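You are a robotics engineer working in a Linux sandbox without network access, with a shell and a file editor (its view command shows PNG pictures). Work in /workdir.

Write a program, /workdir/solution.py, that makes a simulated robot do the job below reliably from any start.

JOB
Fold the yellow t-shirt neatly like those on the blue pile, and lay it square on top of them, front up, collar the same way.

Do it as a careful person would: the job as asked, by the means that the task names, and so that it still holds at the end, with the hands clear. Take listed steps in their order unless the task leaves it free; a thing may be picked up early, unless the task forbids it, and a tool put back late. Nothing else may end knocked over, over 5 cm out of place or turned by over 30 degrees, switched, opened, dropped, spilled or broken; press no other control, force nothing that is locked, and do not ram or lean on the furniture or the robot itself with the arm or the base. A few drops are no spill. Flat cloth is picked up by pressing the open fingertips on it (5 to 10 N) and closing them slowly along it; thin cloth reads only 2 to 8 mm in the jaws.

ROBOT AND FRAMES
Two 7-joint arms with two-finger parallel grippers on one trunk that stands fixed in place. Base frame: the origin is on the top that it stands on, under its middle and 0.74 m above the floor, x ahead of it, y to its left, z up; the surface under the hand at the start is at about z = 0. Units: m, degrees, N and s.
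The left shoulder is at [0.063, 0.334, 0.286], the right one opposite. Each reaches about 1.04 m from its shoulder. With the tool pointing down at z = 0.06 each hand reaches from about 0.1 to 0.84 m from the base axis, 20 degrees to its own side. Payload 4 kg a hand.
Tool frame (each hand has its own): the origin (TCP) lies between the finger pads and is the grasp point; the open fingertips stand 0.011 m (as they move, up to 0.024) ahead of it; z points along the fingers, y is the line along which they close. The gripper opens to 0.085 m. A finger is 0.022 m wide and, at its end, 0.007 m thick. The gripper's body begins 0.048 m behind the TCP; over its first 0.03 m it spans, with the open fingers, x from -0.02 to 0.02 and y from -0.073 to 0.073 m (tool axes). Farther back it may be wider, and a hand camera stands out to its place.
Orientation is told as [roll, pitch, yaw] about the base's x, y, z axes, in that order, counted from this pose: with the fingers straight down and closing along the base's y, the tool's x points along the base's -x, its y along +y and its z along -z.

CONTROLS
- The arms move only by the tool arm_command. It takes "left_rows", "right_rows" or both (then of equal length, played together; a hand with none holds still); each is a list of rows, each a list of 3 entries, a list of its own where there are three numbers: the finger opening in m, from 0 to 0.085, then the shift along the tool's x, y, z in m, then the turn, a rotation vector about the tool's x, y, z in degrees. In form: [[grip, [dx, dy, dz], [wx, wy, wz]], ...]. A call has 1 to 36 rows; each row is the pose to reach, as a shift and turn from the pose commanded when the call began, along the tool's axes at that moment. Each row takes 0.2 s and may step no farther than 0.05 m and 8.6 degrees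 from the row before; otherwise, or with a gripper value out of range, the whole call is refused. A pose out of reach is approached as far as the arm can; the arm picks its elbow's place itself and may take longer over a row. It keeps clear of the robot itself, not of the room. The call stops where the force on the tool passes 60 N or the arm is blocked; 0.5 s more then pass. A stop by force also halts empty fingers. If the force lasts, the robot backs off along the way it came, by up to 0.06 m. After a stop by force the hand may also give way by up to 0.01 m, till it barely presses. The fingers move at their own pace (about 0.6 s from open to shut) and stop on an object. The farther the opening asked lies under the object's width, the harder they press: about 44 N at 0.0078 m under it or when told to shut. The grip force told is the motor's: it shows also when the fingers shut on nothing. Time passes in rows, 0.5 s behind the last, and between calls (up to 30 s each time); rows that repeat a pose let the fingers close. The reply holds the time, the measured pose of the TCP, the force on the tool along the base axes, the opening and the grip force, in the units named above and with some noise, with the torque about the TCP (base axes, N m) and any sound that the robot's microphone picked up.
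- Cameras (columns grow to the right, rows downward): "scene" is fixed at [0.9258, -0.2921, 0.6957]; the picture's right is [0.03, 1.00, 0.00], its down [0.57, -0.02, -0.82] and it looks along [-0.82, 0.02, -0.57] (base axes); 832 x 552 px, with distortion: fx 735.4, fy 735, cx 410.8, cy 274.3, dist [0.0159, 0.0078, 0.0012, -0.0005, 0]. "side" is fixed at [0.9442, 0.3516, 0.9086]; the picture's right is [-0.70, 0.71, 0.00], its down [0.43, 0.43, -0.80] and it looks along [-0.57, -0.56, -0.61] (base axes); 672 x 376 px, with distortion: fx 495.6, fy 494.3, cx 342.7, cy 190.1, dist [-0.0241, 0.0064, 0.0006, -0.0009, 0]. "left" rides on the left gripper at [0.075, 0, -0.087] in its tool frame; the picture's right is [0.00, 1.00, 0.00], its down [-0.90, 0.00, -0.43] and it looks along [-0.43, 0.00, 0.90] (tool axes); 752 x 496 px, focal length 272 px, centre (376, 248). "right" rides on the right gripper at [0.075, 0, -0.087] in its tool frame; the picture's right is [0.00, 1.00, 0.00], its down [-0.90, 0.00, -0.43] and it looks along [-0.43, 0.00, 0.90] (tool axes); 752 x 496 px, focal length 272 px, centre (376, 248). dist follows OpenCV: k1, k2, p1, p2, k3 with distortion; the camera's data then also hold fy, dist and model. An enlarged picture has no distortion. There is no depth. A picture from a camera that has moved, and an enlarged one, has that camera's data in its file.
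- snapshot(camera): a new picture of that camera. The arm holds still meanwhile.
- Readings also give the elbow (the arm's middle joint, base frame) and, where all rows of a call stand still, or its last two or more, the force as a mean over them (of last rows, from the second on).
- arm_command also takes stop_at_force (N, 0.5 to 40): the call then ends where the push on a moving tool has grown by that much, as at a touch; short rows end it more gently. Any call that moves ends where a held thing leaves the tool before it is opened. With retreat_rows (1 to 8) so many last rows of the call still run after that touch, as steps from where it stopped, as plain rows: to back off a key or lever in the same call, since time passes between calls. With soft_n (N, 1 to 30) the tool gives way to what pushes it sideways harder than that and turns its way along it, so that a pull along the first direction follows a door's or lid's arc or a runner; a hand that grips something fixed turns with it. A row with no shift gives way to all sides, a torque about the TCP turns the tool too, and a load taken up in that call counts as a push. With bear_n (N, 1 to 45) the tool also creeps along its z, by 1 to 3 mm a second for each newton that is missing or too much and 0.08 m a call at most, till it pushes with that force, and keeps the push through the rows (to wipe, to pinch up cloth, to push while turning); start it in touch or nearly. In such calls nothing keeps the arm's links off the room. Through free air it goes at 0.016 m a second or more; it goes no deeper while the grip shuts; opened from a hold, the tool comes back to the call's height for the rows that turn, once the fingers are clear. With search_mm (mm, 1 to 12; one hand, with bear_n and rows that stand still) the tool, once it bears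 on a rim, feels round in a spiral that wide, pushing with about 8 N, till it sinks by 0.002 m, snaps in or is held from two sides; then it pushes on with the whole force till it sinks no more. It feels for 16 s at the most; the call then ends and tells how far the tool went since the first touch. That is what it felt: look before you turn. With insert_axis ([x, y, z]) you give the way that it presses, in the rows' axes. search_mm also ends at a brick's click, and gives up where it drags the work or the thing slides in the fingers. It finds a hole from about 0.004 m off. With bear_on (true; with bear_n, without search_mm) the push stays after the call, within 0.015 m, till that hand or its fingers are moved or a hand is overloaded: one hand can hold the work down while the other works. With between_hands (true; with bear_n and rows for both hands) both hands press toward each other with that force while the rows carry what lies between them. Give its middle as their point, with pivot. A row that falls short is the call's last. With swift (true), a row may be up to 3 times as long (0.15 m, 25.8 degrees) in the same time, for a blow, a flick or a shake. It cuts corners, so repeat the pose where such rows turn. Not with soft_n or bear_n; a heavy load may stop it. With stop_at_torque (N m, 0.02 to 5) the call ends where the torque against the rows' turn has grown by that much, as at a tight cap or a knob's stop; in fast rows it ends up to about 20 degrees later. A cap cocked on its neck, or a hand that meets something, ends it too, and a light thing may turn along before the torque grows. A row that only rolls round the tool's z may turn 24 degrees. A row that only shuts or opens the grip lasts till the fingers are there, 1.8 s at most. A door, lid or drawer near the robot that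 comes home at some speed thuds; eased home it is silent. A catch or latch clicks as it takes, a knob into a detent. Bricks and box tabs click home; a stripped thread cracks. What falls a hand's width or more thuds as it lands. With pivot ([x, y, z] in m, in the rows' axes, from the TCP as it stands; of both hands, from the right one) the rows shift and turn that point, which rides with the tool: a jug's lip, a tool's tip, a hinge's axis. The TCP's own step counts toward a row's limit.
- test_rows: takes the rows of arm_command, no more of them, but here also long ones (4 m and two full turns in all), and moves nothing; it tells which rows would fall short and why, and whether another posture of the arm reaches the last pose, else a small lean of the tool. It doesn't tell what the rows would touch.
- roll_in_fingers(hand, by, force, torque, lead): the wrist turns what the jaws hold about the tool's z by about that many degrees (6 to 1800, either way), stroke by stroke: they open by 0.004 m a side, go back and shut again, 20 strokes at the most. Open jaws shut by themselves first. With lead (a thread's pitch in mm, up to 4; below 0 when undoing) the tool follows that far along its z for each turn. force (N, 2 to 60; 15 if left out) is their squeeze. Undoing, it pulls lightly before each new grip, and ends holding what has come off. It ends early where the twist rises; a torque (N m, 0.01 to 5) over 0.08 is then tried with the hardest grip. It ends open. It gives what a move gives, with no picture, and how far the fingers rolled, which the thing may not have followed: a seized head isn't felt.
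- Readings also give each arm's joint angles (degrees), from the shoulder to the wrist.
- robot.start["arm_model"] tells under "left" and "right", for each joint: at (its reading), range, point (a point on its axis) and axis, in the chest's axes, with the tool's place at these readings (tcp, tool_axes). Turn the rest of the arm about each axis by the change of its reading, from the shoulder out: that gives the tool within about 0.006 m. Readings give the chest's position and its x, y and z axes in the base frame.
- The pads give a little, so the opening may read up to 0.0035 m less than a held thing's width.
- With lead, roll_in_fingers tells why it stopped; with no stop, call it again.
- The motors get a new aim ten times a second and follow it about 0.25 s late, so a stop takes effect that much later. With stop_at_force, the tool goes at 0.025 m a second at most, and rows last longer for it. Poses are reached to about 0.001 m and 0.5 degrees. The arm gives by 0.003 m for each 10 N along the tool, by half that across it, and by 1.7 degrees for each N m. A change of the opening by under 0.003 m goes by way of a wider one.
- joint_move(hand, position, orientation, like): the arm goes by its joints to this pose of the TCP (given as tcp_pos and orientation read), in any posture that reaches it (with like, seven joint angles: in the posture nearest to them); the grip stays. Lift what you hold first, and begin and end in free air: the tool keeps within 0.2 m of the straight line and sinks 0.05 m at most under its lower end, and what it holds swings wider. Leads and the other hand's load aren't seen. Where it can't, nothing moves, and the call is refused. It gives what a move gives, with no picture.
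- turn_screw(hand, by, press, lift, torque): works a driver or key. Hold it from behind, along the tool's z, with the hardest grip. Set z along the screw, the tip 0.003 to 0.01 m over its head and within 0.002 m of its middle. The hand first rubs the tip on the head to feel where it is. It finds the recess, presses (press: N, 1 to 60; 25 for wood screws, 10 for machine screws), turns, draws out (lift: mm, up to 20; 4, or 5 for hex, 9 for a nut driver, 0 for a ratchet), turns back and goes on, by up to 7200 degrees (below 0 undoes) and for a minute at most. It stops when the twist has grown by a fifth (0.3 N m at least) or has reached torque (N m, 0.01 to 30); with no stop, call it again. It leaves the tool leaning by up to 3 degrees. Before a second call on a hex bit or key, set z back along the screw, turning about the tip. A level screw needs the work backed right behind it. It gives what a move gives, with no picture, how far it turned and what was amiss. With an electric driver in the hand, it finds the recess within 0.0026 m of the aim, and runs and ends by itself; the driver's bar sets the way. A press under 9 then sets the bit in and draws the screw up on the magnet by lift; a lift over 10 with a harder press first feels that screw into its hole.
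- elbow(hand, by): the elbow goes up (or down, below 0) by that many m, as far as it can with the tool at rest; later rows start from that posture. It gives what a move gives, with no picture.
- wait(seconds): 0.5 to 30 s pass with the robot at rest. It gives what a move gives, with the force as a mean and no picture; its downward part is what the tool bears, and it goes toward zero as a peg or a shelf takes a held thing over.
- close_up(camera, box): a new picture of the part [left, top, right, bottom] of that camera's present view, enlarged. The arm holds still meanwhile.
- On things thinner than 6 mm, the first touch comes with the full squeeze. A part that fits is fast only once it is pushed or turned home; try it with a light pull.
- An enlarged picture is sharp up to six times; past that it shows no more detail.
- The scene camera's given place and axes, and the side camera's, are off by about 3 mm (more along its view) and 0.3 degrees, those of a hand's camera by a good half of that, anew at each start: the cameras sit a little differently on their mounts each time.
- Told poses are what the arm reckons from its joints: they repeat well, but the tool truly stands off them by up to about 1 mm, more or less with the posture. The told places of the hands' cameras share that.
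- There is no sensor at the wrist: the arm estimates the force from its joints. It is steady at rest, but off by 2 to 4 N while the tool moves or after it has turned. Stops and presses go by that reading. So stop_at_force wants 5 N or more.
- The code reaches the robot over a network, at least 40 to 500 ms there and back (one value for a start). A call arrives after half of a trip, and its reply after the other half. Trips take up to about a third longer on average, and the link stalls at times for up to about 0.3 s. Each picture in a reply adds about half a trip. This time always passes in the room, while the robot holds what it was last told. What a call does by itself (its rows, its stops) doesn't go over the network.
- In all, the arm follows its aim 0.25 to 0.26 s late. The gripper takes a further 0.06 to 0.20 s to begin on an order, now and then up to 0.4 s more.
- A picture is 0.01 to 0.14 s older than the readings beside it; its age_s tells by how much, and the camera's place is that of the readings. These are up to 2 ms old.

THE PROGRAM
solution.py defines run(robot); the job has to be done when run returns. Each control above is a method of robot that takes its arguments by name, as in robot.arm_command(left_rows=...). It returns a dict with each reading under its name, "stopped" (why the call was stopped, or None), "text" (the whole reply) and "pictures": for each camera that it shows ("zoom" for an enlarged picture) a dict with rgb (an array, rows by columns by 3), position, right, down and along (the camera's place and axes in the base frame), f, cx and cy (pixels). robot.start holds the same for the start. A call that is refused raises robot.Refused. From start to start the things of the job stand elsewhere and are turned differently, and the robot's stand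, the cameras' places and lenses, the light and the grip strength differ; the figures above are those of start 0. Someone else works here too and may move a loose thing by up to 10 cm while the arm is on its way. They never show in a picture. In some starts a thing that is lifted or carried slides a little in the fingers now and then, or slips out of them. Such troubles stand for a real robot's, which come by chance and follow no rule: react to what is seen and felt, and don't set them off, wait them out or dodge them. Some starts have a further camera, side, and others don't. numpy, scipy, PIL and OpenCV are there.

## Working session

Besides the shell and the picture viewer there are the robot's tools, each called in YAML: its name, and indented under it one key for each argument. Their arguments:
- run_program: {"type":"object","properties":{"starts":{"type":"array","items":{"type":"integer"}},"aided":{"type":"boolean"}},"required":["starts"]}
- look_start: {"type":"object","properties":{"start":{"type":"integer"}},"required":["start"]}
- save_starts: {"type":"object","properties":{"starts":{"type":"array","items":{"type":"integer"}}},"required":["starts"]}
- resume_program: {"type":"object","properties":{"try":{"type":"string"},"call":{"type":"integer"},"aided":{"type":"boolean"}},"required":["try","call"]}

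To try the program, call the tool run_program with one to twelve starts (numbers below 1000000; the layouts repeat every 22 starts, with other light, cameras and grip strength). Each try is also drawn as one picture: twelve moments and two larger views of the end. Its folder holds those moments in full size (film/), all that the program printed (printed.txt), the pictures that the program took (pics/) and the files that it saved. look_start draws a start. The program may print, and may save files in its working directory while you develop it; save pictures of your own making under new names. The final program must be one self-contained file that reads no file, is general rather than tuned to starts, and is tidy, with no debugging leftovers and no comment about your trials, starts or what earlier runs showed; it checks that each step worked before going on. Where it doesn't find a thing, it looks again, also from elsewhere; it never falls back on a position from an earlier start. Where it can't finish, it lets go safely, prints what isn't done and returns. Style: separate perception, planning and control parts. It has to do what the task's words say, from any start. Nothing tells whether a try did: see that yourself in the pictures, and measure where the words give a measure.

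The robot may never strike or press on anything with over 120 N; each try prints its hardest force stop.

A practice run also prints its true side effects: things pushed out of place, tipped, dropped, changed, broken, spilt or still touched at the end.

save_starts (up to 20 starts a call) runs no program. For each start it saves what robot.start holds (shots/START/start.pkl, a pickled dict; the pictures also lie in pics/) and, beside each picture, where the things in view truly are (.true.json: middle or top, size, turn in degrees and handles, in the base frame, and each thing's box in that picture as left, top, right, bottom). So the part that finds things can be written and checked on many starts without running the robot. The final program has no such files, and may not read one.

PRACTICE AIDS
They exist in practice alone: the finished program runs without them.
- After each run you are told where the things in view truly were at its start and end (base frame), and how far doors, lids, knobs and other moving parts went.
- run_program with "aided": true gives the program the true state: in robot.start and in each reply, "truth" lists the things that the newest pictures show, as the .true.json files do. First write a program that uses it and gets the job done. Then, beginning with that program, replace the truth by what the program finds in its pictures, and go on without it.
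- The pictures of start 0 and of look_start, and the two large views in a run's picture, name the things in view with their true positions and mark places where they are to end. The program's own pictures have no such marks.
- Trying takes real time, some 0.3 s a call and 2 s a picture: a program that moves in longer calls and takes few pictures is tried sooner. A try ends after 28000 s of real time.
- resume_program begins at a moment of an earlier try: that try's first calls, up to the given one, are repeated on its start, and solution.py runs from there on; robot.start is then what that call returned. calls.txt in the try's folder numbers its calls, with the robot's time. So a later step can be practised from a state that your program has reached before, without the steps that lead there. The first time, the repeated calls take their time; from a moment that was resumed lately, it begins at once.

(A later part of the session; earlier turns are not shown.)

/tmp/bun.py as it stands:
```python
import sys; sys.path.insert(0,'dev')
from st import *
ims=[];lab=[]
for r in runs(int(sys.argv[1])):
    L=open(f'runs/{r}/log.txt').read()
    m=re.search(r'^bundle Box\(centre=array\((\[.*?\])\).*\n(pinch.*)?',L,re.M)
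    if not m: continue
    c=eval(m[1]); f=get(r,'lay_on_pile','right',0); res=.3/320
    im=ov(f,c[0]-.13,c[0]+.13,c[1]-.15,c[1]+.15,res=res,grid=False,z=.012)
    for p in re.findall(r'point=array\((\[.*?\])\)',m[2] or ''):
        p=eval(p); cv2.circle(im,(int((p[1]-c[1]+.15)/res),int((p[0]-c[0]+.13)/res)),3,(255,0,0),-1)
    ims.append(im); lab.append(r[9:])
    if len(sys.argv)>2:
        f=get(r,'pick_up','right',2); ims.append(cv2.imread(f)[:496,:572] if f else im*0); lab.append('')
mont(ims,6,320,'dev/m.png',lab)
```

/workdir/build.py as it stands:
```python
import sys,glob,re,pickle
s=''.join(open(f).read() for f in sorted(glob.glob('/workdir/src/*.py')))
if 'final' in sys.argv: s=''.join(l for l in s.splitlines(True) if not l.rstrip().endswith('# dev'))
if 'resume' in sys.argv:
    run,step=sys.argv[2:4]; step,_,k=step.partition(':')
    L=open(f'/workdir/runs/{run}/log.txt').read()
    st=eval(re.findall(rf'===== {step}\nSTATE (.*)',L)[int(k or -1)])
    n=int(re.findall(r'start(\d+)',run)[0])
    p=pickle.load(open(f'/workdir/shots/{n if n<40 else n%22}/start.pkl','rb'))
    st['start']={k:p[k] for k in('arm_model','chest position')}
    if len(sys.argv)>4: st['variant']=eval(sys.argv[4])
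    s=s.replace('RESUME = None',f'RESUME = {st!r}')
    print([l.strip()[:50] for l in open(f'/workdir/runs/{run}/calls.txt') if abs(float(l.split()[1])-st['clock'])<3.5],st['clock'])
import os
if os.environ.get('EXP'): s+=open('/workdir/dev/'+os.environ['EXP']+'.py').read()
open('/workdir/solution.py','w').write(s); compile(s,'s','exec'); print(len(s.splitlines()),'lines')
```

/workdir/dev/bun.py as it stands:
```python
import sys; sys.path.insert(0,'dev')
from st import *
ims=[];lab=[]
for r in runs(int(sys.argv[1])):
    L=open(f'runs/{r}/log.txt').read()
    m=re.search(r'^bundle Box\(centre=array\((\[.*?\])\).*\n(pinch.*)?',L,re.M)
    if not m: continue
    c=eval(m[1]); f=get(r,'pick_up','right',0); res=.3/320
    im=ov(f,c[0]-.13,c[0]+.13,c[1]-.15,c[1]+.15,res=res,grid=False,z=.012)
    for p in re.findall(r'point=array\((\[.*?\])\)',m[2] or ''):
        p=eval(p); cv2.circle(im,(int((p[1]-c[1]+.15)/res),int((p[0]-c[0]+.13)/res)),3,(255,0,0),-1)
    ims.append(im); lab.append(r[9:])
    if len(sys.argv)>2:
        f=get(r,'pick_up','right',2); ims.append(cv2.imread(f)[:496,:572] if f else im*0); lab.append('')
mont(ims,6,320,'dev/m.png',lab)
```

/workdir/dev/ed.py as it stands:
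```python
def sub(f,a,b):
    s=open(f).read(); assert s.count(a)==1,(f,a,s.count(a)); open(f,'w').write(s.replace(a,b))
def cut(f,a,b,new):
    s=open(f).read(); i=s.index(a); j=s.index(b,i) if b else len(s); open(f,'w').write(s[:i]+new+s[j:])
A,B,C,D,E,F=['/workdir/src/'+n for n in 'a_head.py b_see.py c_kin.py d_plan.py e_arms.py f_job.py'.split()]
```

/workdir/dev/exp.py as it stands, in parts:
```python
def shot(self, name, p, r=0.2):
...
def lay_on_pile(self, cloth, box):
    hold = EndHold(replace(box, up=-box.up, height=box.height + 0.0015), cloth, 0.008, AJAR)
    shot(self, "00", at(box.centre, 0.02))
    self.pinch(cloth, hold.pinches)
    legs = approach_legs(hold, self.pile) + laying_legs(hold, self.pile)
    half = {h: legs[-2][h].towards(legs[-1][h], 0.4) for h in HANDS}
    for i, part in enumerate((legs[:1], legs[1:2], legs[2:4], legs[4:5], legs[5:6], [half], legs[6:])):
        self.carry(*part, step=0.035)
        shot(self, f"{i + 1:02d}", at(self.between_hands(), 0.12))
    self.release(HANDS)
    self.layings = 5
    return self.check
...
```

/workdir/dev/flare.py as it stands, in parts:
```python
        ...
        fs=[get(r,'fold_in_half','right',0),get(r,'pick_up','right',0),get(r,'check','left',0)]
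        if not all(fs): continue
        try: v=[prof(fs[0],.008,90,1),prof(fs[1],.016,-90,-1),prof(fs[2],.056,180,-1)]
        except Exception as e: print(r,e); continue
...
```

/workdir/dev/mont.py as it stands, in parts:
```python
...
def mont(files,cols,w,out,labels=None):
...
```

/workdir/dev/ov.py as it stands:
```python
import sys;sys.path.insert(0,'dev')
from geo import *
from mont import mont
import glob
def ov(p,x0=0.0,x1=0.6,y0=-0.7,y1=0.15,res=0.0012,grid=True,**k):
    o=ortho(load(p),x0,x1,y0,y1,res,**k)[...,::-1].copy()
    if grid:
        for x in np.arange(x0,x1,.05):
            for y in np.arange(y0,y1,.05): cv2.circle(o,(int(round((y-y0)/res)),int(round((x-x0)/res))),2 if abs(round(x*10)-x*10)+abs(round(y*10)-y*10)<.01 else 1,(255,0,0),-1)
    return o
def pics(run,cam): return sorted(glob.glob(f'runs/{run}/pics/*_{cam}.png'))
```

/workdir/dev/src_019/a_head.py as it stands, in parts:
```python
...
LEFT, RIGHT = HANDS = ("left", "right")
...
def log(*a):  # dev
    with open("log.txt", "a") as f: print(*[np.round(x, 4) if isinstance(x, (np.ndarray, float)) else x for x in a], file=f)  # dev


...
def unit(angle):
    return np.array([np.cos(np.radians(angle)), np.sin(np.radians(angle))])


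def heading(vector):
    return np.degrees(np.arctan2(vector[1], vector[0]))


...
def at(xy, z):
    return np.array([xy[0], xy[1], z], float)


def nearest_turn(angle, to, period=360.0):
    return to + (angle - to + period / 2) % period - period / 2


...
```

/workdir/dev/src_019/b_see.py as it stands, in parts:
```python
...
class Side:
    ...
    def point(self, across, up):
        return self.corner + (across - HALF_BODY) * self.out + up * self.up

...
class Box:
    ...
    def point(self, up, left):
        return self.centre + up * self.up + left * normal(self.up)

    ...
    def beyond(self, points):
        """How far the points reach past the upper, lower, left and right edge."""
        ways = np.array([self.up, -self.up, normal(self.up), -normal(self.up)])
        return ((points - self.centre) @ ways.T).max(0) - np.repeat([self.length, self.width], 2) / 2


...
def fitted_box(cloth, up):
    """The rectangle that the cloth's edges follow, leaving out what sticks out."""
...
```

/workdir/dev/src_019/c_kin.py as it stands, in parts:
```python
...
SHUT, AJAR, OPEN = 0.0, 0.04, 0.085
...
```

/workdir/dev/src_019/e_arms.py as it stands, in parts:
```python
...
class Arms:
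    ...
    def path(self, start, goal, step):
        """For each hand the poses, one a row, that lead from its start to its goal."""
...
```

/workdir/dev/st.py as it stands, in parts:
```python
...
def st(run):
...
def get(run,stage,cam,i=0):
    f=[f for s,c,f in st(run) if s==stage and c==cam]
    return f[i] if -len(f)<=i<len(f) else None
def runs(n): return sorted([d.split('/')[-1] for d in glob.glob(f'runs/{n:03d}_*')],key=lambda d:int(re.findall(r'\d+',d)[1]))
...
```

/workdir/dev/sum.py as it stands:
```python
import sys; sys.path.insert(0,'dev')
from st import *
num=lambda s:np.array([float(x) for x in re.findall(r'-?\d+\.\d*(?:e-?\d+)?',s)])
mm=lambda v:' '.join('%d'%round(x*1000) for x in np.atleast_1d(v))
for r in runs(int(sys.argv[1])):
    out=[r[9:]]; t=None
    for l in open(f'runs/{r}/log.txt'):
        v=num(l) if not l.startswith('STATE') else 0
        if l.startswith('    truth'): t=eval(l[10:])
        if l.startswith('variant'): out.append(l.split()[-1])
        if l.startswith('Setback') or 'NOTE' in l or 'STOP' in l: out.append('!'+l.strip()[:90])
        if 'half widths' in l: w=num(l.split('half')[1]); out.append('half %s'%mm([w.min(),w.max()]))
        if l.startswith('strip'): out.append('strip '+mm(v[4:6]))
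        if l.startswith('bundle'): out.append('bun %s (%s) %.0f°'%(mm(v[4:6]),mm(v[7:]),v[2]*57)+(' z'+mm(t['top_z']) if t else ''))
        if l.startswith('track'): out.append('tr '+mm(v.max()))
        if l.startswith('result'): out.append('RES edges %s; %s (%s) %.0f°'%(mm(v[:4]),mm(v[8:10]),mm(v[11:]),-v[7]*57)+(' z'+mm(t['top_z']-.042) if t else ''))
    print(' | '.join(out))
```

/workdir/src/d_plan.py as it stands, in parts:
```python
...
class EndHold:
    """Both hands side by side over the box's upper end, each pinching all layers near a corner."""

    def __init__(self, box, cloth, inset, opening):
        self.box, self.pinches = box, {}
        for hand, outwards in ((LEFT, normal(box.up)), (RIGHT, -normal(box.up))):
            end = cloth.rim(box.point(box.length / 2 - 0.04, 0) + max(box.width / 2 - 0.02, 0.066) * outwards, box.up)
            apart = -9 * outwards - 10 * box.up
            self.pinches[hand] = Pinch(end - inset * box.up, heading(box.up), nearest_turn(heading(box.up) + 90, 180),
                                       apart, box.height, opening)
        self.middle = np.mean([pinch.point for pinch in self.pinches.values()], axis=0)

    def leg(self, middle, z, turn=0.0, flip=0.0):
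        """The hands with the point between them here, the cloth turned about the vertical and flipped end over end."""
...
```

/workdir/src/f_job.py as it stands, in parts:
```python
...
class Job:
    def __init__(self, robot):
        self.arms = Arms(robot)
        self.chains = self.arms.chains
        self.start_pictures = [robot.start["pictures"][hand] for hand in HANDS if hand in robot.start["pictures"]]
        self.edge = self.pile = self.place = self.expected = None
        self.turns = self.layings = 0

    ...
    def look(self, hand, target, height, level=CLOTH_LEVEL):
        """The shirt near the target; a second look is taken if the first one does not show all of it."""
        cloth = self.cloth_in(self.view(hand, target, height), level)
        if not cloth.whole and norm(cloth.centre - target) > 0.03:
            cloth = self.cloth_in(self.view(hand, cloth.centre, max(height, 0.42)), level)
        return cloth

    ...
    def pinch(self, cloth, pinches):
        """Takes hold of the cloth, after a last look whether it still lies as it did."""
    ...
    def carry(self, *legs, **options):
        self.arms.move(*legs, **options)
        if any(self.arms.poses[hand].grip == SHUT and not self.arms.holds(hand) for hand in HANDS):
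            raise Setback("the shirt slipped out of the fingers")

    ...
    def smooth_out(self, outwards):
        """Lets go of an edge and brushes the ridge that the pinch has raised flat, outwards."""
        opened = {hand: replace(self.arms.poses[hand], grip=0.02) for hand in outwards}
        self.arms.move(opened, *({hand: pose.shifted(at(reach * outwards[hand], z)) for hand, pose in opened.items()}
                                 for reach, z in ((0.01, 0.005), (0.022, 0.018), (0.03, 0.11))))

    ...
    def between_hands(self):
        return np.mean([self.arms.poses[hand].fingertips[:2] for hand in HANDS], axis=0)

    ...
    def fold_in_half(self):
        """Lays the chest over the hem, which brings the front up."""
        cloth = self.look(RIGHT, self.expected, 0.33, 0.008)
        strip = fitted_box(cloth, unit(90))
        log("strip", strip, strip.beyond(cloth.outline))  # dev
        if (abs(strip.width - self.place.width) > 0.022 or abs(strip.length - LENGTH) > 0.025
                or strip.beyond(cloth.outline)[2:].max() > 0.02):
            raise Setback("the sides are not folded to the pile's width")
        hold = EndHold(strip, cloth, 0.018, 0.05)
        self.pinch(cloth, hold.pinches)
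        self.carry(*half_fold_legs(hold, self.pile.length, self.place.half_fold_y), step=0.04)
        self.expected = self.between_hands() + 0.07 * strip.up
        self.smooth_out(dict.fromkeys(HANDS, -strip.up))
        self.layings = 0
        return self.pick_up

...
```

```bash
cd /workdir && cat > /tmp/e1.py <<'E'
import sys; sys.path.insert(0,'/workdir/dev')
from ed import *
sub(D,'def __init__(self, box, cloth, inset, opening):','def __init__(self, box, cloth, span, inset, opening):')
sub(D,'max(box.width / 2 - 0.02, 0.066) * outwards','span / 2 * outwards')
sub(D,'apart = -9 * outwards - 10 * box.up','apart = -np.interp(span, (0.06, 0.13), (24, 9)) * outwards - 10 * box.up')
sub(F,'EndHold(strip, cloth, 0.018, 0.05)','EndHold(strip, cloth, max(strip.width - 0.032, 0.13), 0.018, 0.05)')
sub(F,'cloth, 0.008, AJAR)','cloth, 0.075, 0.008, AJAR)')
sub('/workdir/dev/exp.py','cloth, 0.008, AJAR)','cloth, VARIANT[0], 0.008, AJAR)')
sub('/workdir/dev/flare.py',"        if not all(fs): continue\n","        if not fs[0] and fs[1]: fs[0]=get('014_start95','fold_in_half','right',0)\n        if not all(fs): continue\n")
E
python3 /tmp/e1.py && EXP=exp python3 build.py resume 014_start95 pick_up "(0.075,)"
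cat > dev/x.py <<'E'
import sys; sys.path.insert(0,'dev')
from st import *
r=runs(int(sys.argv[1]))[0]
fs=sorted(glob.glob(f'runs/{r}/x_*.png'))
ims=[cv2.resize(cv2.imread(f),(380,380)) for f in fs]; lab=[f[-6:] for f in fs]
L=open(f'runs/{r}/log.txt').read()
for f in [f for s,c,f in st(r) if s=='check' and c=='left']:
    pile=eval(re.findall(r'STATE (.*)',L)[-1])['pile'][0]
    ims.append(ov(f,pile[0]-0.16,pile[0]+0.16,pile[1]-0.16,pile[1]+0.16,res=0.32/380,z=0.055,grid=False)); lab.append('end')
mont(ims,5,380,'dev/m.png',lab)
E
```

```text
['57 107.4 s arm_command', '58 109.3 s arm_command', '59 112.3 s arm_command', '60 112.3 s snapshot'] 109.3
1322 lines
```

resume_program:
  try: "014_start95"
  call: 58
  aided: true

```text
start 95: the program ran to its end; ended at 141 s after 27 calls; force stops 0; side effects: none; picture: runs/021_start95/film.png
truly, at the start (base frame, m): yellow t-shirt middle [0.324, -0.065, 0.035], its own corners (two of the hem, then the upper outer ends) [[0.368, -0.052, 0.003], [0.327, -0.052, 0.001], [0.267, 0.0, 0.001], [0.358, -0.163, 0.001]], the middle of its top edge [0.273, -0.087, 0.007], 21% lying open; folded blue t-shirt middle [0.339, 0.325, 0.031], turned 91.0 degrees; folded blue t-shirt middle [0.34, 0.334, 0.01], turned 89.0 degrees
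truly, at the end (base frame, m): yellow t-shirt middle [0.349, 0.328, 0.054], its own corners (two of the hem, then the upper outer ends) [[0.274, 0.312, 0.051], [0.276, 0.353, 0.048], [0.267, 0.318, 0.06], [0.283, 0.267, 0.055]], the middle of its top edge [0.233, 0.322, 0.05], 29% lying open; folded blue t-shirt middle [0.348, 0.325, 0.031], turned 92.0 degrees; folded blue t-shirt middle [0.348, 0.333, 0.01], turned 90.0 degrees
Done: the shirt lies folded on the pile.
```

```bash
cd /workdir; python3 dev/flare.py 20 21; python3 dev/sum.py 21; python3 dev/x.py 21
```

```text
95 | None | bun 229 175 (10 1 4 1) 4° z37 | RES edges -1 -1 -4 16; 221 185 (10 4 4 10) -3° z35
numpy/_core/fromnumeric.py:3860: RuntimeWarning: Mean of empty slice.
  return _methods._mean(a, axis=axis, dtype=dtype,
numpy/_core/_methods.py:144: RuntimeWarning: invalid value encountered in scalar divide
  ret = ret.dtype.type(ret / rcount)
numpy/_core/_methods.py:222: RuntimeWarning: Degrees of freedom <= 0 for slice
  ret = _var(a, axis=axis, dtype=dtype, out=out, ddof=ddof,
numpy/_core/_methods.py:180: RuntimeWarning: invalid value encountered in divide
  arrmean = um.true_divide(arrmean, div, out=arrmean,
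numpy/_core/_methods.py:214: RuntimeWarning: invalid value encountered in scalar divide
  ret = ret.dtype.type(ret / rcount)
Traceback (most recent call last):
  File "/workdir/dev/flare.py", line 25, in <module>
    for name,v in (('median',np.median(A,0)),('std',A.std(0))): print(name.ljust(13),' | '.join(' '.join('%3d'%x for x in p) for p in v.reshape(3,-1)))
                                                                                                                                      ~~~~~~~~~^^^^^^
ValueError: cannot reshape array of size 1 into shape (3,newaxis)
```

View /workdir/dev/m.png

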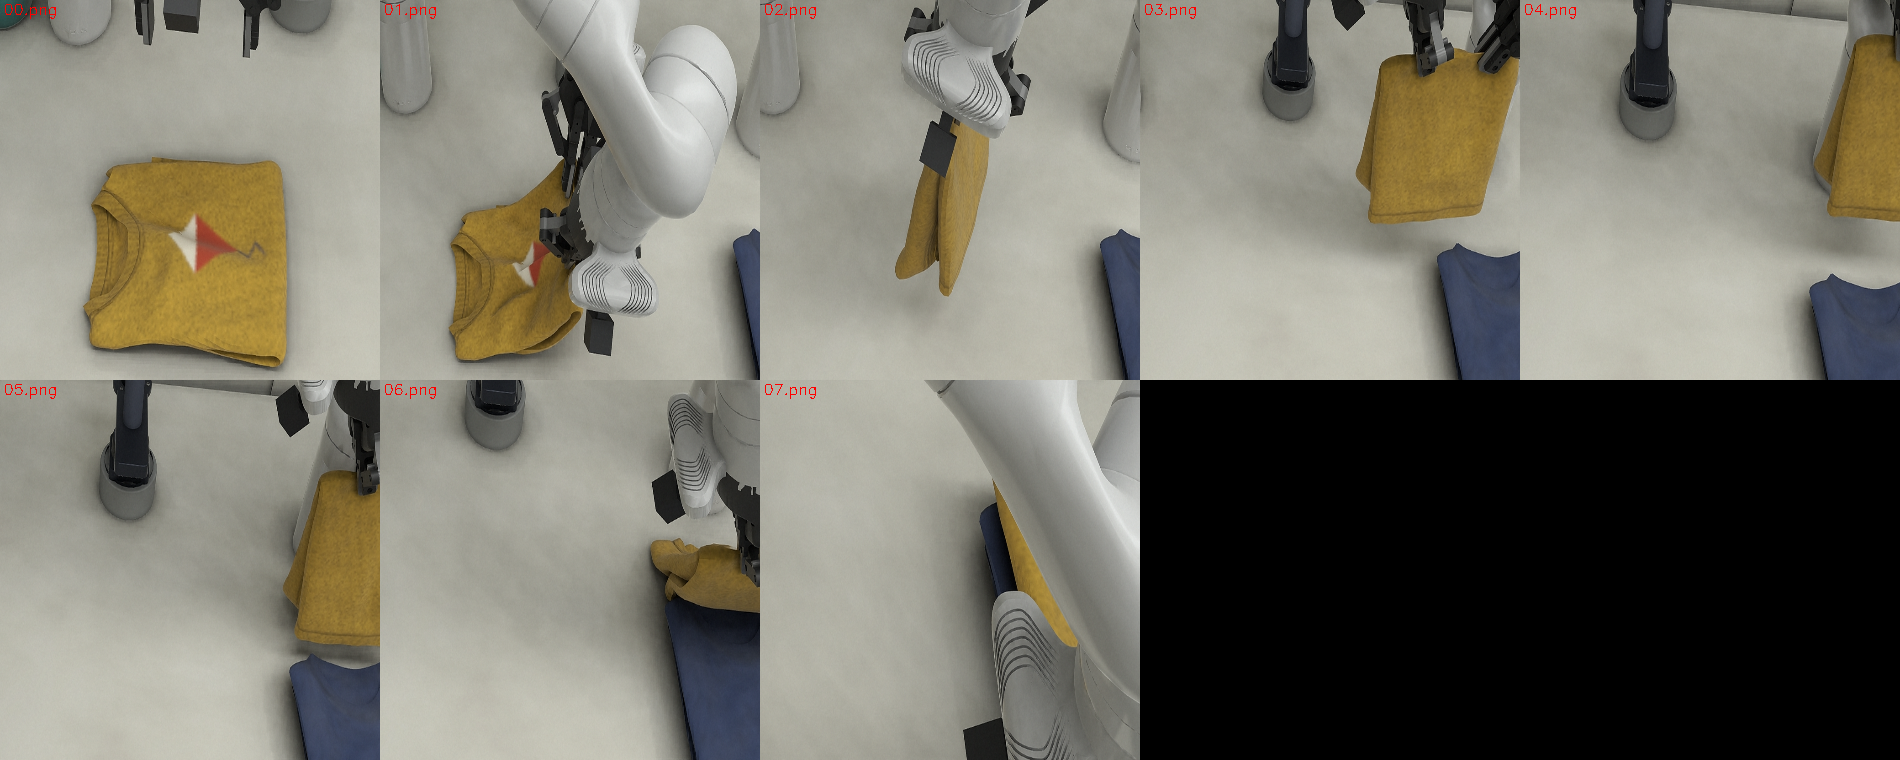

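```bash
cd /workdir && python3 - <<'E'
import sys; sys.path.insert(0,'/workdir/dev')
from ed import *
sub('dev/st.py',"    m=re.findall(r'PIC (\\w+)',L)\n","    m=re.findall(r'PIC (\\w+)',L)\n    if glob.glob(f'runs/{run}/x_*'): m=re.findall(r'PIC (\\w+) (?:left|right)',L); files=[f for f in files if f.endswith(('left.png','right.png'))]\n")
E
python3 dev/flare.py 20 21; python3 - <<'E'
import sys; sys.path.insert(0,'dev')
from st import *
ims=[]
for r in ('020_start95','021_start95'):
    ims.append(ov(get(r,'check','left'),.34-0.16,.34+0.16,.325-0.16,.325+0.16,res=0.32/480,z=0.055,grid=False))
mont(ims,2,480,'dev/m.png',['',''])
E
```

```text
020_start95    89  79  90  78  91  81 100 |  90  75  96  76  96  79  94 | 133  83 120  72 119  67  98
021_start95    89  79  90  78  91  81 100 |  88  77  93  77  92  81  92 | 114  84 102  78 102  74  87
median         89  79  90  78  91  81 100 |  89  76  95  76  94  80  93 | 124  83 111  75 111  70  92
std             0   0   0   0   0   0   0 |   1   1   1   0   2   1   0 |   9   0   9   3   8   3   5
```

View /workdir/dev/m.png

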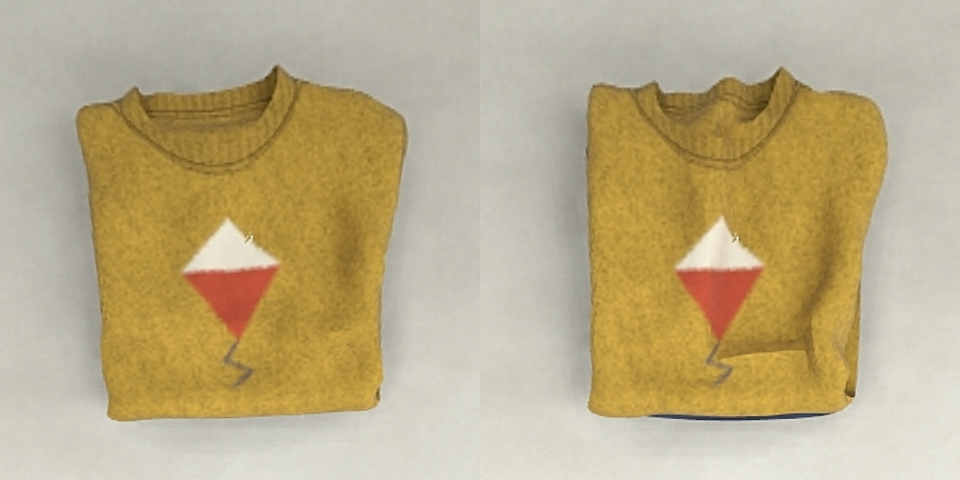

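```bash
cd /workdir && cat >> dev/exp.py <<'E'

def fold_in_half(self):
    cloth = self.look(RIGHT, self.expected, 0.33, 0.008)
    strip = fitted_box(cloth, unit(90))
    log("strip", strip, strip.beyond(cloth.outline))
    hold = EndHold(strip, cloth, max(strip.width - 0.032, 0.13), 0.018, 0.05)
    self.pinch(cloth, hold.pinches)
    pile = self.pile; h = pile.height - 0.005
    turn = nearest_turn(heading(-pile.up) - heading(strip.up), 0)
    flap = pile.length - 0.043
    fold = pile.point(0.012 - pile.length / 2, 0)
    start, behind = hold.middle - 0.02 * strip.up, pile.point(pile.length / 2 + 0.02, 0)
    parts = [[hold.leg(hold.middle + 0.01 * strip.up, 0.07, flip=30), hold.leg(hold.middle - 0.02 * strip.up, 0.25, flip=60)],
             [hold.leg(start, 0.46, 0.2 * turn, 90)],
             [hold.leg((start + behind) / 2, 0.46, 0.8 * turn, 90)],
             [hold.leg(behind, 0.46, turn, 90), hold.leg(behind, 0.41, turn, 90), hold.leg(fold - 0.0 * pile.up, 0.3, turn, 90)],
             [hold.leg(fold - (flap - 0.085) * pile.up, h + 0.18, turn, 60)],
             [hold.leg(fold - share * flap * pile.up, h + z, turn, flip) for share, z, flip in ((0, 0.175, 90), (-0.4, 0.155, 115), (-0.7, 0.115, 145), (-0.92, 0.065, 170), (-1, 0.03, 180))]]
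    for i, part in enumerate(parts):
        self.carry(*part, step=0.035)
        shot(self, f"{i + 1:02d}", at(self.between_hands(), 0.2), 0.27)
    self.smooth_out(dict.fromkeys(HANDS, pile.up))
    self.layings = 5
    return self.check
Job.fold_in_half = fold_in_half
GIVE_UP = 0
E
EXP=exp python3 build.py resume 014_start95 fold_in_half "(0.075,)"
```

```text
['50 92.6 s arm_command', '51 94.5 s arm_command', '52 97.5 s arm_command', '53 97.5 s snapshot'] 94.5
1348 lines
```

resume_program:
  try: "014_start95"
  call: 51
  aided: true

```text
start 95: the program ran to its end; ended at 128 s after 22 calls; force stops 0; side effects: none; picture: runs/022_start95/film.png
truly, at the start (base frame, m): yellow t-shirt middle [0.324, -0.065, 0.035], its own corners (two of the hem, then the upper outer ends) [[0.368, -0.052, 0.003], [0.327, -0.052, 0.001], [0.267, 0.0, 0.001], [0.358, -0.163, 0.001]], the middle of its top edge [0.273, -0.087, 0.007], 21% lying open; folded blue t-shirt middle [0.339, 0.325, 0.031], turned 91.0 degrees; folded blue t-shirt middle [0.34, 0.334, 0.01], turned 89.0 degrees
truly, at the end (base frame, m): yellow t-shirt middle [0.332, 0.313, 0.056], its own corners (two of the hem, then the upper outer ends) [[0.262, 0.313, 0.051], [0.253, 0.338, 0.051], [0.298, 0.271, 0.068], [0.315, 0.243, 0.052]], the middle of its top edge [0.211, 0.318, 0.034], 26% lying open; folded blue t-shirt middle [0.339, 0.325, 0.031], turned 91.0 degrees; folded blue t-shirt middle [0.34, 0.334, 0.01], turned 89.0 degrees
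Done: the shirt lies folded on the pile.
```

```bash
cd /workdir; python3 dev/sum.py 22; python3 dev/x.py 22
```

```text
95 | None | strip 422 172 | tr -3 | RES edges 23 -24 2 -18; 222 170 (10 0 3 1) 1° z40
```

View /workdir/dev/m.png

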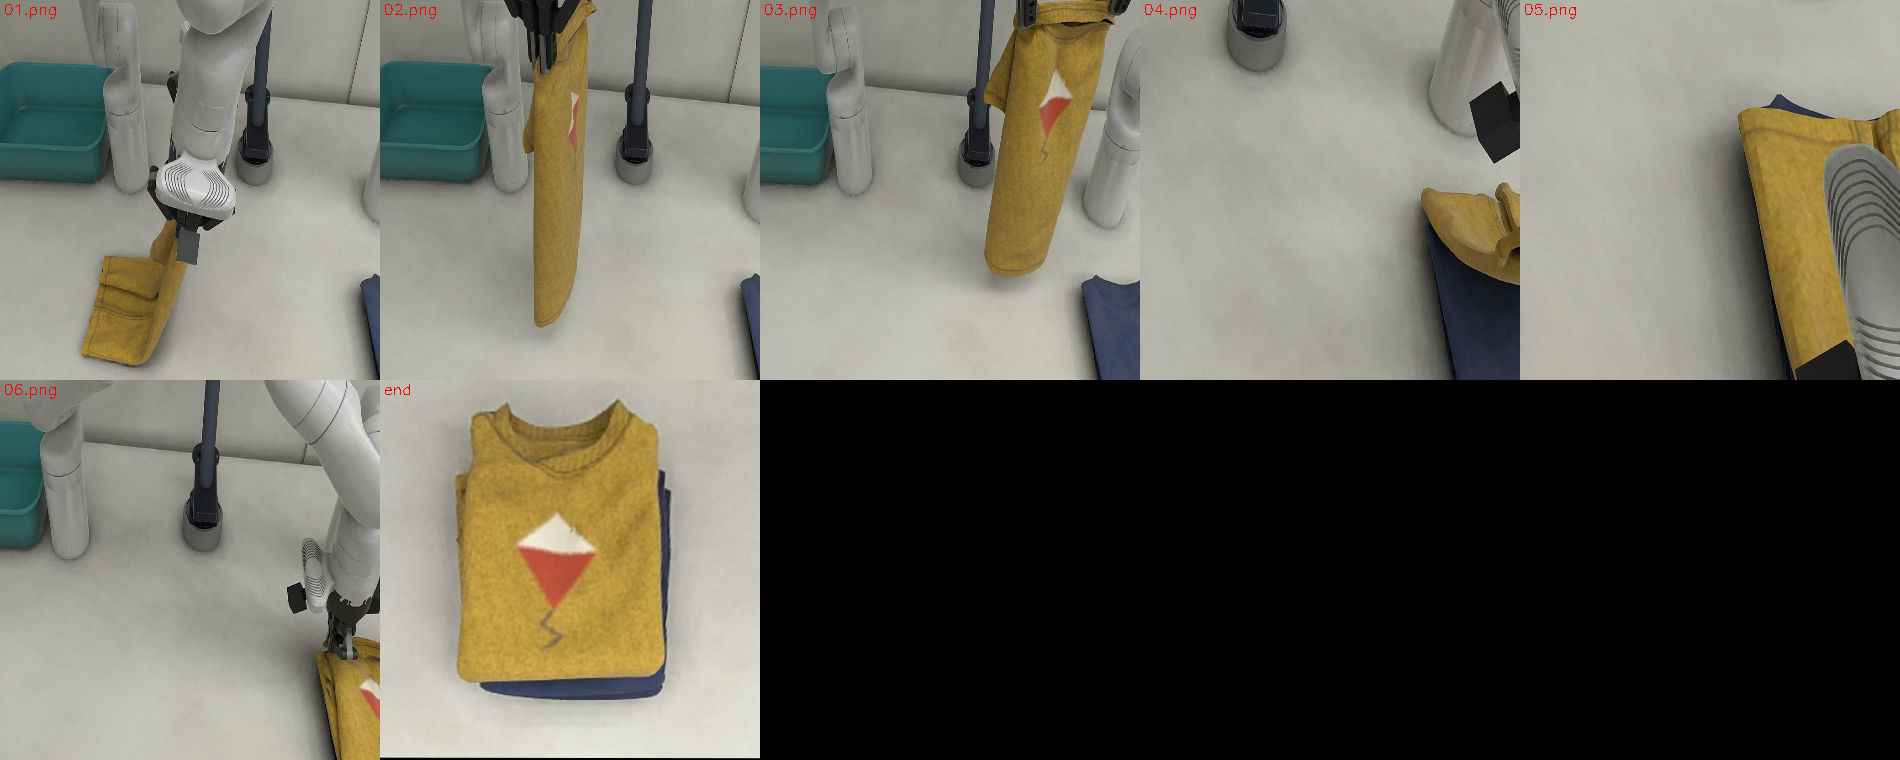

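```bash
cd /workdir && cat dev/mock.py; grep -A2 "fold_in_half/" runs/022_start95/log.txt | cut -c1-150 | grep -v '^--' | tail -30; grep "truth" runs/022_start95/log.txt | tail -1; grep -B1 -A8 "fold_in_half/pinch rows 9\|fold_in_half/pinch rows 1" runs/019_start116/log.txt | cut -c1-220 | head -30
```

```text
"""Kinematic stand-in for the robot with scripted cloth pictures, to catch coding errors offline."""
import pickle, json, sys, traceback, os, cv2
import numpy as np
from scipy.spatial.transform import Rotation
sys.path.insert(0,'/workdir'); sys.path.insert(0,'/workdir/dev')
import solution as S
from ov import pics, load
DOWN=np.diag([-1.,1,-1])
class Refused(Exception): pass
HALF=[(.16,0),(.16,.27),(.197,.252),(.245,.335),(.15,.39),(.055,.425),(.03,.412)]
SHIRT=np.array(HALF+[(-a,b) for a,b in HALF[::-1]])
LAY={0:(.52,.125),1:(.47,.125),3:(.47,.275),4:(.42,.075),6:(.52,.025),7:(.52,.325),9:(.47,.275),16:(.42,.125),17:(.42,.175),18:(.47,.275),20:(.47,.025),21:(.47,.225)}
def place(poly,o,ang):
    u=S.unit(ang); return np.array(o)+np.outer(np.array(poly)[:,1],u)-np.outer(np.array(poly)[:,0],S.normal(u))
def rect(w,a,b): return [(-w,a),(w,a),(w,b-.012),(.055,b),(.03,b-.012),(-.03,b-.012),(-.055,b),(-w,b-.012)]
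class Mock:
    Refused=Refused
    def __init__(s,n):
        s.n=n; s.E,s.Yp=LAY[n]; s.start=pickle.load(open(f'shots/{n}/start.pkl','rb'))
        s.real={h:[load(p) for p in pics(f'006_start{n}',h)] for h in S.HANDS}
        s.st=dict(s.start); s.t=0; s.count={}; s.worst={}
        s.p={h:np.array(s.start[h+'_tcp_pos']) for h in S.HANDS}
        s.R={h:Rotation.from_euler('xyz',s.start[h+'_orientation'],degrees=True).as_matrix()@DOWN for h in S.HANDS}
        s.g={h:.085 for h in S.HANDS}
        s.C={h:S.Chain(s.start['arm_model'][h],np.array(s.start['chest position'])) for h in S.HANDS}
        s.q={h:s.ik(h)[0] for h in S.HANDS}
    def reply(s,note=''):
        r=dict(s.st); r['clock']=s.t; r['text']=note
        for h in s.p:
            r[h+'_tcp_pos']=s.p[h].tolist(); r[h+'_orientation']=Rotation.from_matrix(s.R[h]@DOWN).as_euler('xyz',degrees=True).tolist(); r[h+'_finger_gap']=max(s.g[h],.008)
            r[h+'_joint angles']=s.q[h].tolist()
        return r
    def ik(s,h):
        class P: position=s.p[h]; axes=s.R[h]
        return s.C[h].posture(P), s.C[h].residual
    def spheres(s,h):
        p,R,pts,_=s.C[h].forward(s.q[h]); sh=s.C[h].shoulder
        seg=[(sh*[1,1,0],sh,.046),(sh,pts[3],.045),(pts[3],pts[5],.042),(pts[5],p-.1*R[:,2],.042),(p-.07*R[:,2]+.045*R[:,1],p-.07*R[:,2]-.045*R[:,1],.022),(p+R@[.075,-.012,-.095],p+R@[.075,.012,-.095],.02),(p+R@[.055,-.025,-.2],p+R@[.055,.025,-.2],.022)]
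        return np.array([[*(a+t*(b-a)),r] for a,b,r in seg for t in np.linspace(0,1,12)])
    def stage(s):
        f=sys._getframe(); out=None
        while f:
            if f.f_code.co_name in STAGES: out=f.f_code.co_name; s.job=f.f_locals['self']
            f=f.f_back
        return out
    def note(s,k,v):
        k=(s.stage(),k); s.worst[k]=min(s.worst.get(k,9),v)
    def arm_command(s,left_rows=None,right_rows=None,swift=False,**k):
        note=''; rows={h:r for h,r in (('left',left_rows),('right',right_rows)) if r}
        p0,R0=dict(s.p),dict(s.R); n=len(left_rows or right_rows); assert n<=36 and all(len(r)==n for r in rows.values())
        for i in range(n):
            for h in rows:
                g,d,w=rows[h][i]; assert 0<=g<=.085
                p=p0[h]+R0[h]@d; R=R0[h]@Rotation.from_rotvec(w,degrees=True).as_matrix()
                m=3 if swift else 1
                if np.linalg.norm(p-s.p[h])>.05*m or S.angle_between(R,s.R[h])>8.6*m: raise Refused(f'{h} row {i} {np.linalg.norm(p-s.p[h])} {S.angle_between(R,s.R[h])}')
                s.p[h],s.R[h],s.g[h]=p,R,g
                q,e=s.ik(h)
                if e>.002 or abs(q[6]-s.q[h][6])>90: print(f'  {s.n} {s.stage()} IK {h} row {i} {np.round(p,2)} {np.round(q)} {e:.3f}')
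                s.q[h]=q
            A,B=s.spheres('left'),s.spheres('right'); AB=np.r_[A[12:],B[12:]]
            s.note('arms',(np.linalg.norm(A[:,None,:3]-B[None,:,:3],axis=2)-A[:,None,3]-B[None,:,3]).min())
            s.note('pole',(np.linalg.norm(AB[:,:2],axis=1)-AB[:,3]).min()-.015)
            s.note('bracket',(np.linalg.norm(AB[:,:3]-np.clip(AB[:,:3],[-.05,-.03,0],[.075,.03,.09]),axis=1)-AB[:,3]).min())
            s.note('table',(AB[:,2]-AB[:,3]).min())
        s.t+=.2*n+.7
        return s.reply(note)
    def joint_move(s,hand,position,orientation,like=None):
        s.p[hand]=np.array(position); s.R[hand]=Rotation.from_euler('xyz',orientation,degrees=True).as_matrix()@DOWN; s.t+=8; s.q[hand]=s.ik(hand)[0]
        return s.reply()
    def elbow(s,hand,by): return s.reply()
    def snapshot(s,camera):
        s.t+=.3; r={'pictures':{camera:{}}}; st=s.stage()
        if camera not in S.HANDS: return r
        s.count[st]=c=s.count.get(st,0)+1
        if st=='take_sleeve' and camera=='right': r['pictures']={camera:s.real['right'][-1]}; return r
        p,R=s.p[camera],s.R[camera]
        pic=dict(position=p+R@[.075,0,-.087],right=R@[0,1,0],down=R@[-.902,0,-.431],along=R@[-.431,0,.902],f=272,cx=376,cy=248)
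        im=np.full((496,752,3),150,np.uint8)
        v,u=np.indices((496,752)); g=S.unproject(pic,np.c_[u.ravel(),v.ravel()],0).reshape(496,752,2); im[g[...,0]<s.E]=205
        def draw(P,z,col):
            P=np.concatenate([np.linspace(a,b,8) for a,b in zip(P,np.roll(P,-1,0))])
            cv2.fillPoly(im,[np.int32(np.clip(S.project(pic,np.c_[P,np.full(len(P),z)]),-2e4,2e4)*16)],col,shift=4)
        draw(place(rect(.0925,-.1145,.1145),(s.E-.18,s.Yp),181),.032,(55,70,120))
        Y=(205,160,55); w=s.job.place; kite=[(0,.22),(.03,.29),(0,.32),(-.03,.29)]
        if st=='spread' and c<3 or st=='take_sleeve': P=SHIRT.copy(); P[:,1]=np.clip(P[:,1],.17,.37); o=(w.middle[0]+.28,w.end-.31); draw(place(P,o,180),.004,Y); draw(place(kite,o,180),.004,(200,60,50))
        elif st in('spread','take_hem'): o=(s.E-.05,w.middle[1]); draw(place(SHIRT,o,175),.004,Y); draw(place(kite,o,175),.004,(200,60,50))
        elif st in('turn_over','take_far_side'):
            P=SHIRT.copy(); P[:,0]=np.maximum(P[:,0],-.09)
            draw(place(P,w.far_side.point(.03 if (c,st)==(1,'turn_over') else 0,0),S.heading(w.far_side.up)),.004,Y)
        elif st=='fold_in_half':
            if c==1: s.o=s.job.expected-(0,.205)
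            draw(place(rect(.087,0,.422),s.o,90),.008,Y)
        elif st=='pick_up':
            if c==1: s.o=s.job.expected+(0,.305)
            draw(place(rect(.095,.195,.422),s.o,-90),.012,Y); draw(place(kite,s.o,-90),.012,(200,60,50))
        elif st=='check': o=(s.E-.18+.308,s.Yp); draw(place(rect(.095,.195,.422),o,180),.052,Y); draw(place(kite,o,180),.052,(200,60,50))
        pic['rgb']=im; r['pictures']={camera:pic}
        if s.save: cv2.imwrite(f'/tmp/mk/{s.t:06.1f}_{st}.png',im[...,::-1])
        return r
S.surface_level=lambda *a:0.035
S.stitch_contrast=lambda *a:0.08
STAGES='survey take_sleeve spread take_hem turn_over take_far_side fold_in_half pick_up check let_go'.split()
if __name__=='__main__':
    os.system('rm -rf /tmp/mk log.txt; mkdir -p /tmp/mk')
    for n in [int(a) for a in sys.argv[1:]] or LAY:
        m=Mock(n); m.save=len(sys.argv)==2; S.run(m)
        print(n,'t=%.0f'%m.t,{k:round(v,3) for k,v in m.worst.items() if v<.03})
[work/fold_in_half/look/view rows 11] t=97.3 wall=17
    l [0.36  0.101 0.331] yaw 180 [0. 0.] F [5.1, -2.0, -0.5] gap 0.0852 0.1 q [ 33   9  -4  92   1  79 -38] err 0.0013
    r [ 0.338 -0.302  0.33 ] yaw 180 [-2.  0.] F [-2.2, -3.1, 1.5] gap 0.0847 0.0 q [-26  -2 -30 104  -1  80  -3] err 0.0005
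[work/fold_in_half/pinch rows 7] t=99.6 wall=22
    l [ 0.254 -0.109  0.125] yaw 181 [  9. -10.] F [5.5, -2.6, -1.9] gap 0.0499 0.1 q [ 64  29  -7 108  17  32 -84] err 0.0007
    r [ 0.398 -0.102  0.126] yaw 181 [ -9. -10.] F [-1.5, -4.3, 0.7] gap 0.0499 0.1 q [ 16  39 -33  95  23  66 -56] err 0.0004
[work/fold_in_half/pinch rows 9] t=102.6 wall=42
    l [ 0.254 -0.11   0.028] yaw 181 [  9. -10.] F [5.9, -2.9, 3.3] gap 0.0043 10.0 q [ 69  40   0 113  20  15 -89] err 0.0024
    r [ 0.399 -0.102  0.028] yaw 181 [ -9. -10.] F [-1.3, -0.5, 6.6] gap 0.0053 12.8 q [ 18  49 -28  99  29  54 -61] err 0.0019
[work/fold_in_half/carry rows 8] t=104.9 wall=60
    l [ 0.253 -0.125  0.272] yaw 181 [  9. -10.] F [5.6, -3.2, -1.4] gap 0.0043 8.6 q [ 63  19 -10  92  11  58 -78] err 0.0005
    r [ 0.4   -0.122  0.276] yaw 181 [ -9. -10.] F [-3.1, -1.3, -0.8] gap 0.0041 42.7 q [ 11  28 -36  83  17  88 -48] err 0.0012
[work/fold_in_half/carry rows 7] t=107.2 wall=82
    l [ 0.257 -0.101  0.482] yaw 163 [  6. -12.] F [6.6, -3.0, -0.8] gap 0.0043 9.1 q [ 56  14 -14  59   4  93 -52] err 0.0009
    r [ 0.398 -0.145  0.486] yaw 163 [ 0. -0.] F [-1.7, -1.8, -1.1] gap 0.0041 42.7 q [  6  15 -35  59   9 109 -53] err 0.0009
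[work/fold_in_half/carry rows 8] t=109.8 wall=101
    l [0.246 0.168 0.481] yaw 110 [ -6. -12.] F [4.2, -3.8, -0.4] gap 0.0041 8.4 q [ 51 -10  21  84 -10 104  36] err 0.0002
    r [0.296 0.029 0.485] yaw 110 [-10.   9.] F [-0.7, -1.1, -0.7] gap 0.0036 42.7 q [  30   19  -30   54   -4  106 -129] err 0.0006
[work/fold_in_half/carry rows 17] t=115.0 wall=147
    l [0.448 0.405 0.321] yaw 92 [-10.  -9.] F [3.5, -1.8, -1.6] gap 0.0041 8.7 q [  8  22  35  81 -16  94 116] err 0.0002
    r [0.454 0.257 0.325] yaw 92 [-3. 20.] F [-0.6, -1.5, -1.0] gap 0.0036 43.0 q [  44   52  -25   28    7   88 -144] err 0.0010
[work/fold_in_half/carry rows 4] t=117.2 wall=168
    l [0.549 0.409 0.238] yaw 92 [-10.  -9.] F [4.3, -2.6, -0.6] gap 0.0041 8.4 q [  4  39  34  69 -25  90 117] err 0.0002
    r [0.557 0.261 0.241] yaw 92 [ 3. 24.] F [-3.2, -2.8, -0.2] gap 0.0036 42.8 q [  39   60  -25   28    8   74 -137] err 0.0003
[work/fold_in_half/carry rows 13] t=121.3 wall=209
    l [0.263 0.398 0.09 ] yaw 92 [-10.  -9.] F [4.2, -3.8, 0.9] gap 0.0043 9.4 q [  1  23  34 136 -24  41 140] err 0.0011
    r [0.264 0.25  0.09 ] yaw 92 [-10.   9.] F [-2.4, -0.8, 2.2] gap 0.0036 42.5 q [  53   53  -23   70    6   56 -158] err 0.0004
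[work/fold_in_half/smooth_out rows 5] t=123.4 wall=231
    l [0.232 0.397 0.2  ] yaw 92 [-10.  -9.] F [3.9, -1.8, -1.2] gap 0.0204 0.0 q [ 10   1  38 130  -5  62 119] err 0.0003
    r [0.234 0.248 0.2  ] yaw 92 [-10.   9.] F [-1.5, -3.5, -2.6] gap 0.0204 0.1 q [  55   44  -25   66    5   68 -162] err 0.0008
    truth {'centre': [0.332, 0.313, 0.056], 'corners': [[0.216, 0.398, 0.046], [0.211, 0.244, 0.053], [0.431, 0.234, 0.057], [0.427, 0.402, 0.047]], 'top_z': 0.082, 'own_corners': [[0.262, 0.313, 0.051], [0.253, 0.338, 0.051], [0.298, 0.271, 0.068], [0.315, 0.243, 0.052]], 'lies_open': 0.26, 'neck': [0.211, 0.318, 0.034]}
    changed 0.0144 seen 1.0
[work/fold_in_half/pinch rows 9] t=101.7 wall=847
    l [ 0.253 -0.177  0.028] yaw 181 [  9. -10.] F [-4.8, 0.4, 5.8] gap 0.0034 26.1 q [ 69  45  -5 100  23  24 -92] err 0.0026
    r [ 0.406 -0.161  0.028] yaw 181 [ -9. -10.] F [-2.6, -2.4, -0.6] gap 0.008 3.7 q [ 17  44 -19 105  24  47 -50] err 0.0019
[work/fold_in_half/carry rows 18] t=102.9 wall=866 STOP=stopped in row 3 (right hand): the held thing left the tool; the commanded pose is now the measured one
    l [ 0.252 -0.169  0.071] yaw 181 [  9. -25.] F [-6.2, -2.9, 3.7] gap 0.003 26.5 q [ 67  39  -7 101  21  28 -90] err 0.1171
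    r [ 0.408 -0.154  0.073] yaw 181 [-9.  0.] F [-2.7, -5.6, -4.3] gap 0.0 20.2 q [ 16  40 -22 103  22  54 -48] err 0.1532
    NOTE ['stopped in row 3 (right hand): the held thing left the tool; the commanded pose is now the measured one']
Setback in fold_in_half: a move ended early (stopped in row 3 (right hand): the held thing left the tool; the commanded pose is now the measured one).
[work/let_go rows 19] t=105.1 wall=895
```

```bash
cd /workdir && python3 dev/bun.py 19
```

```text
(no output)
```

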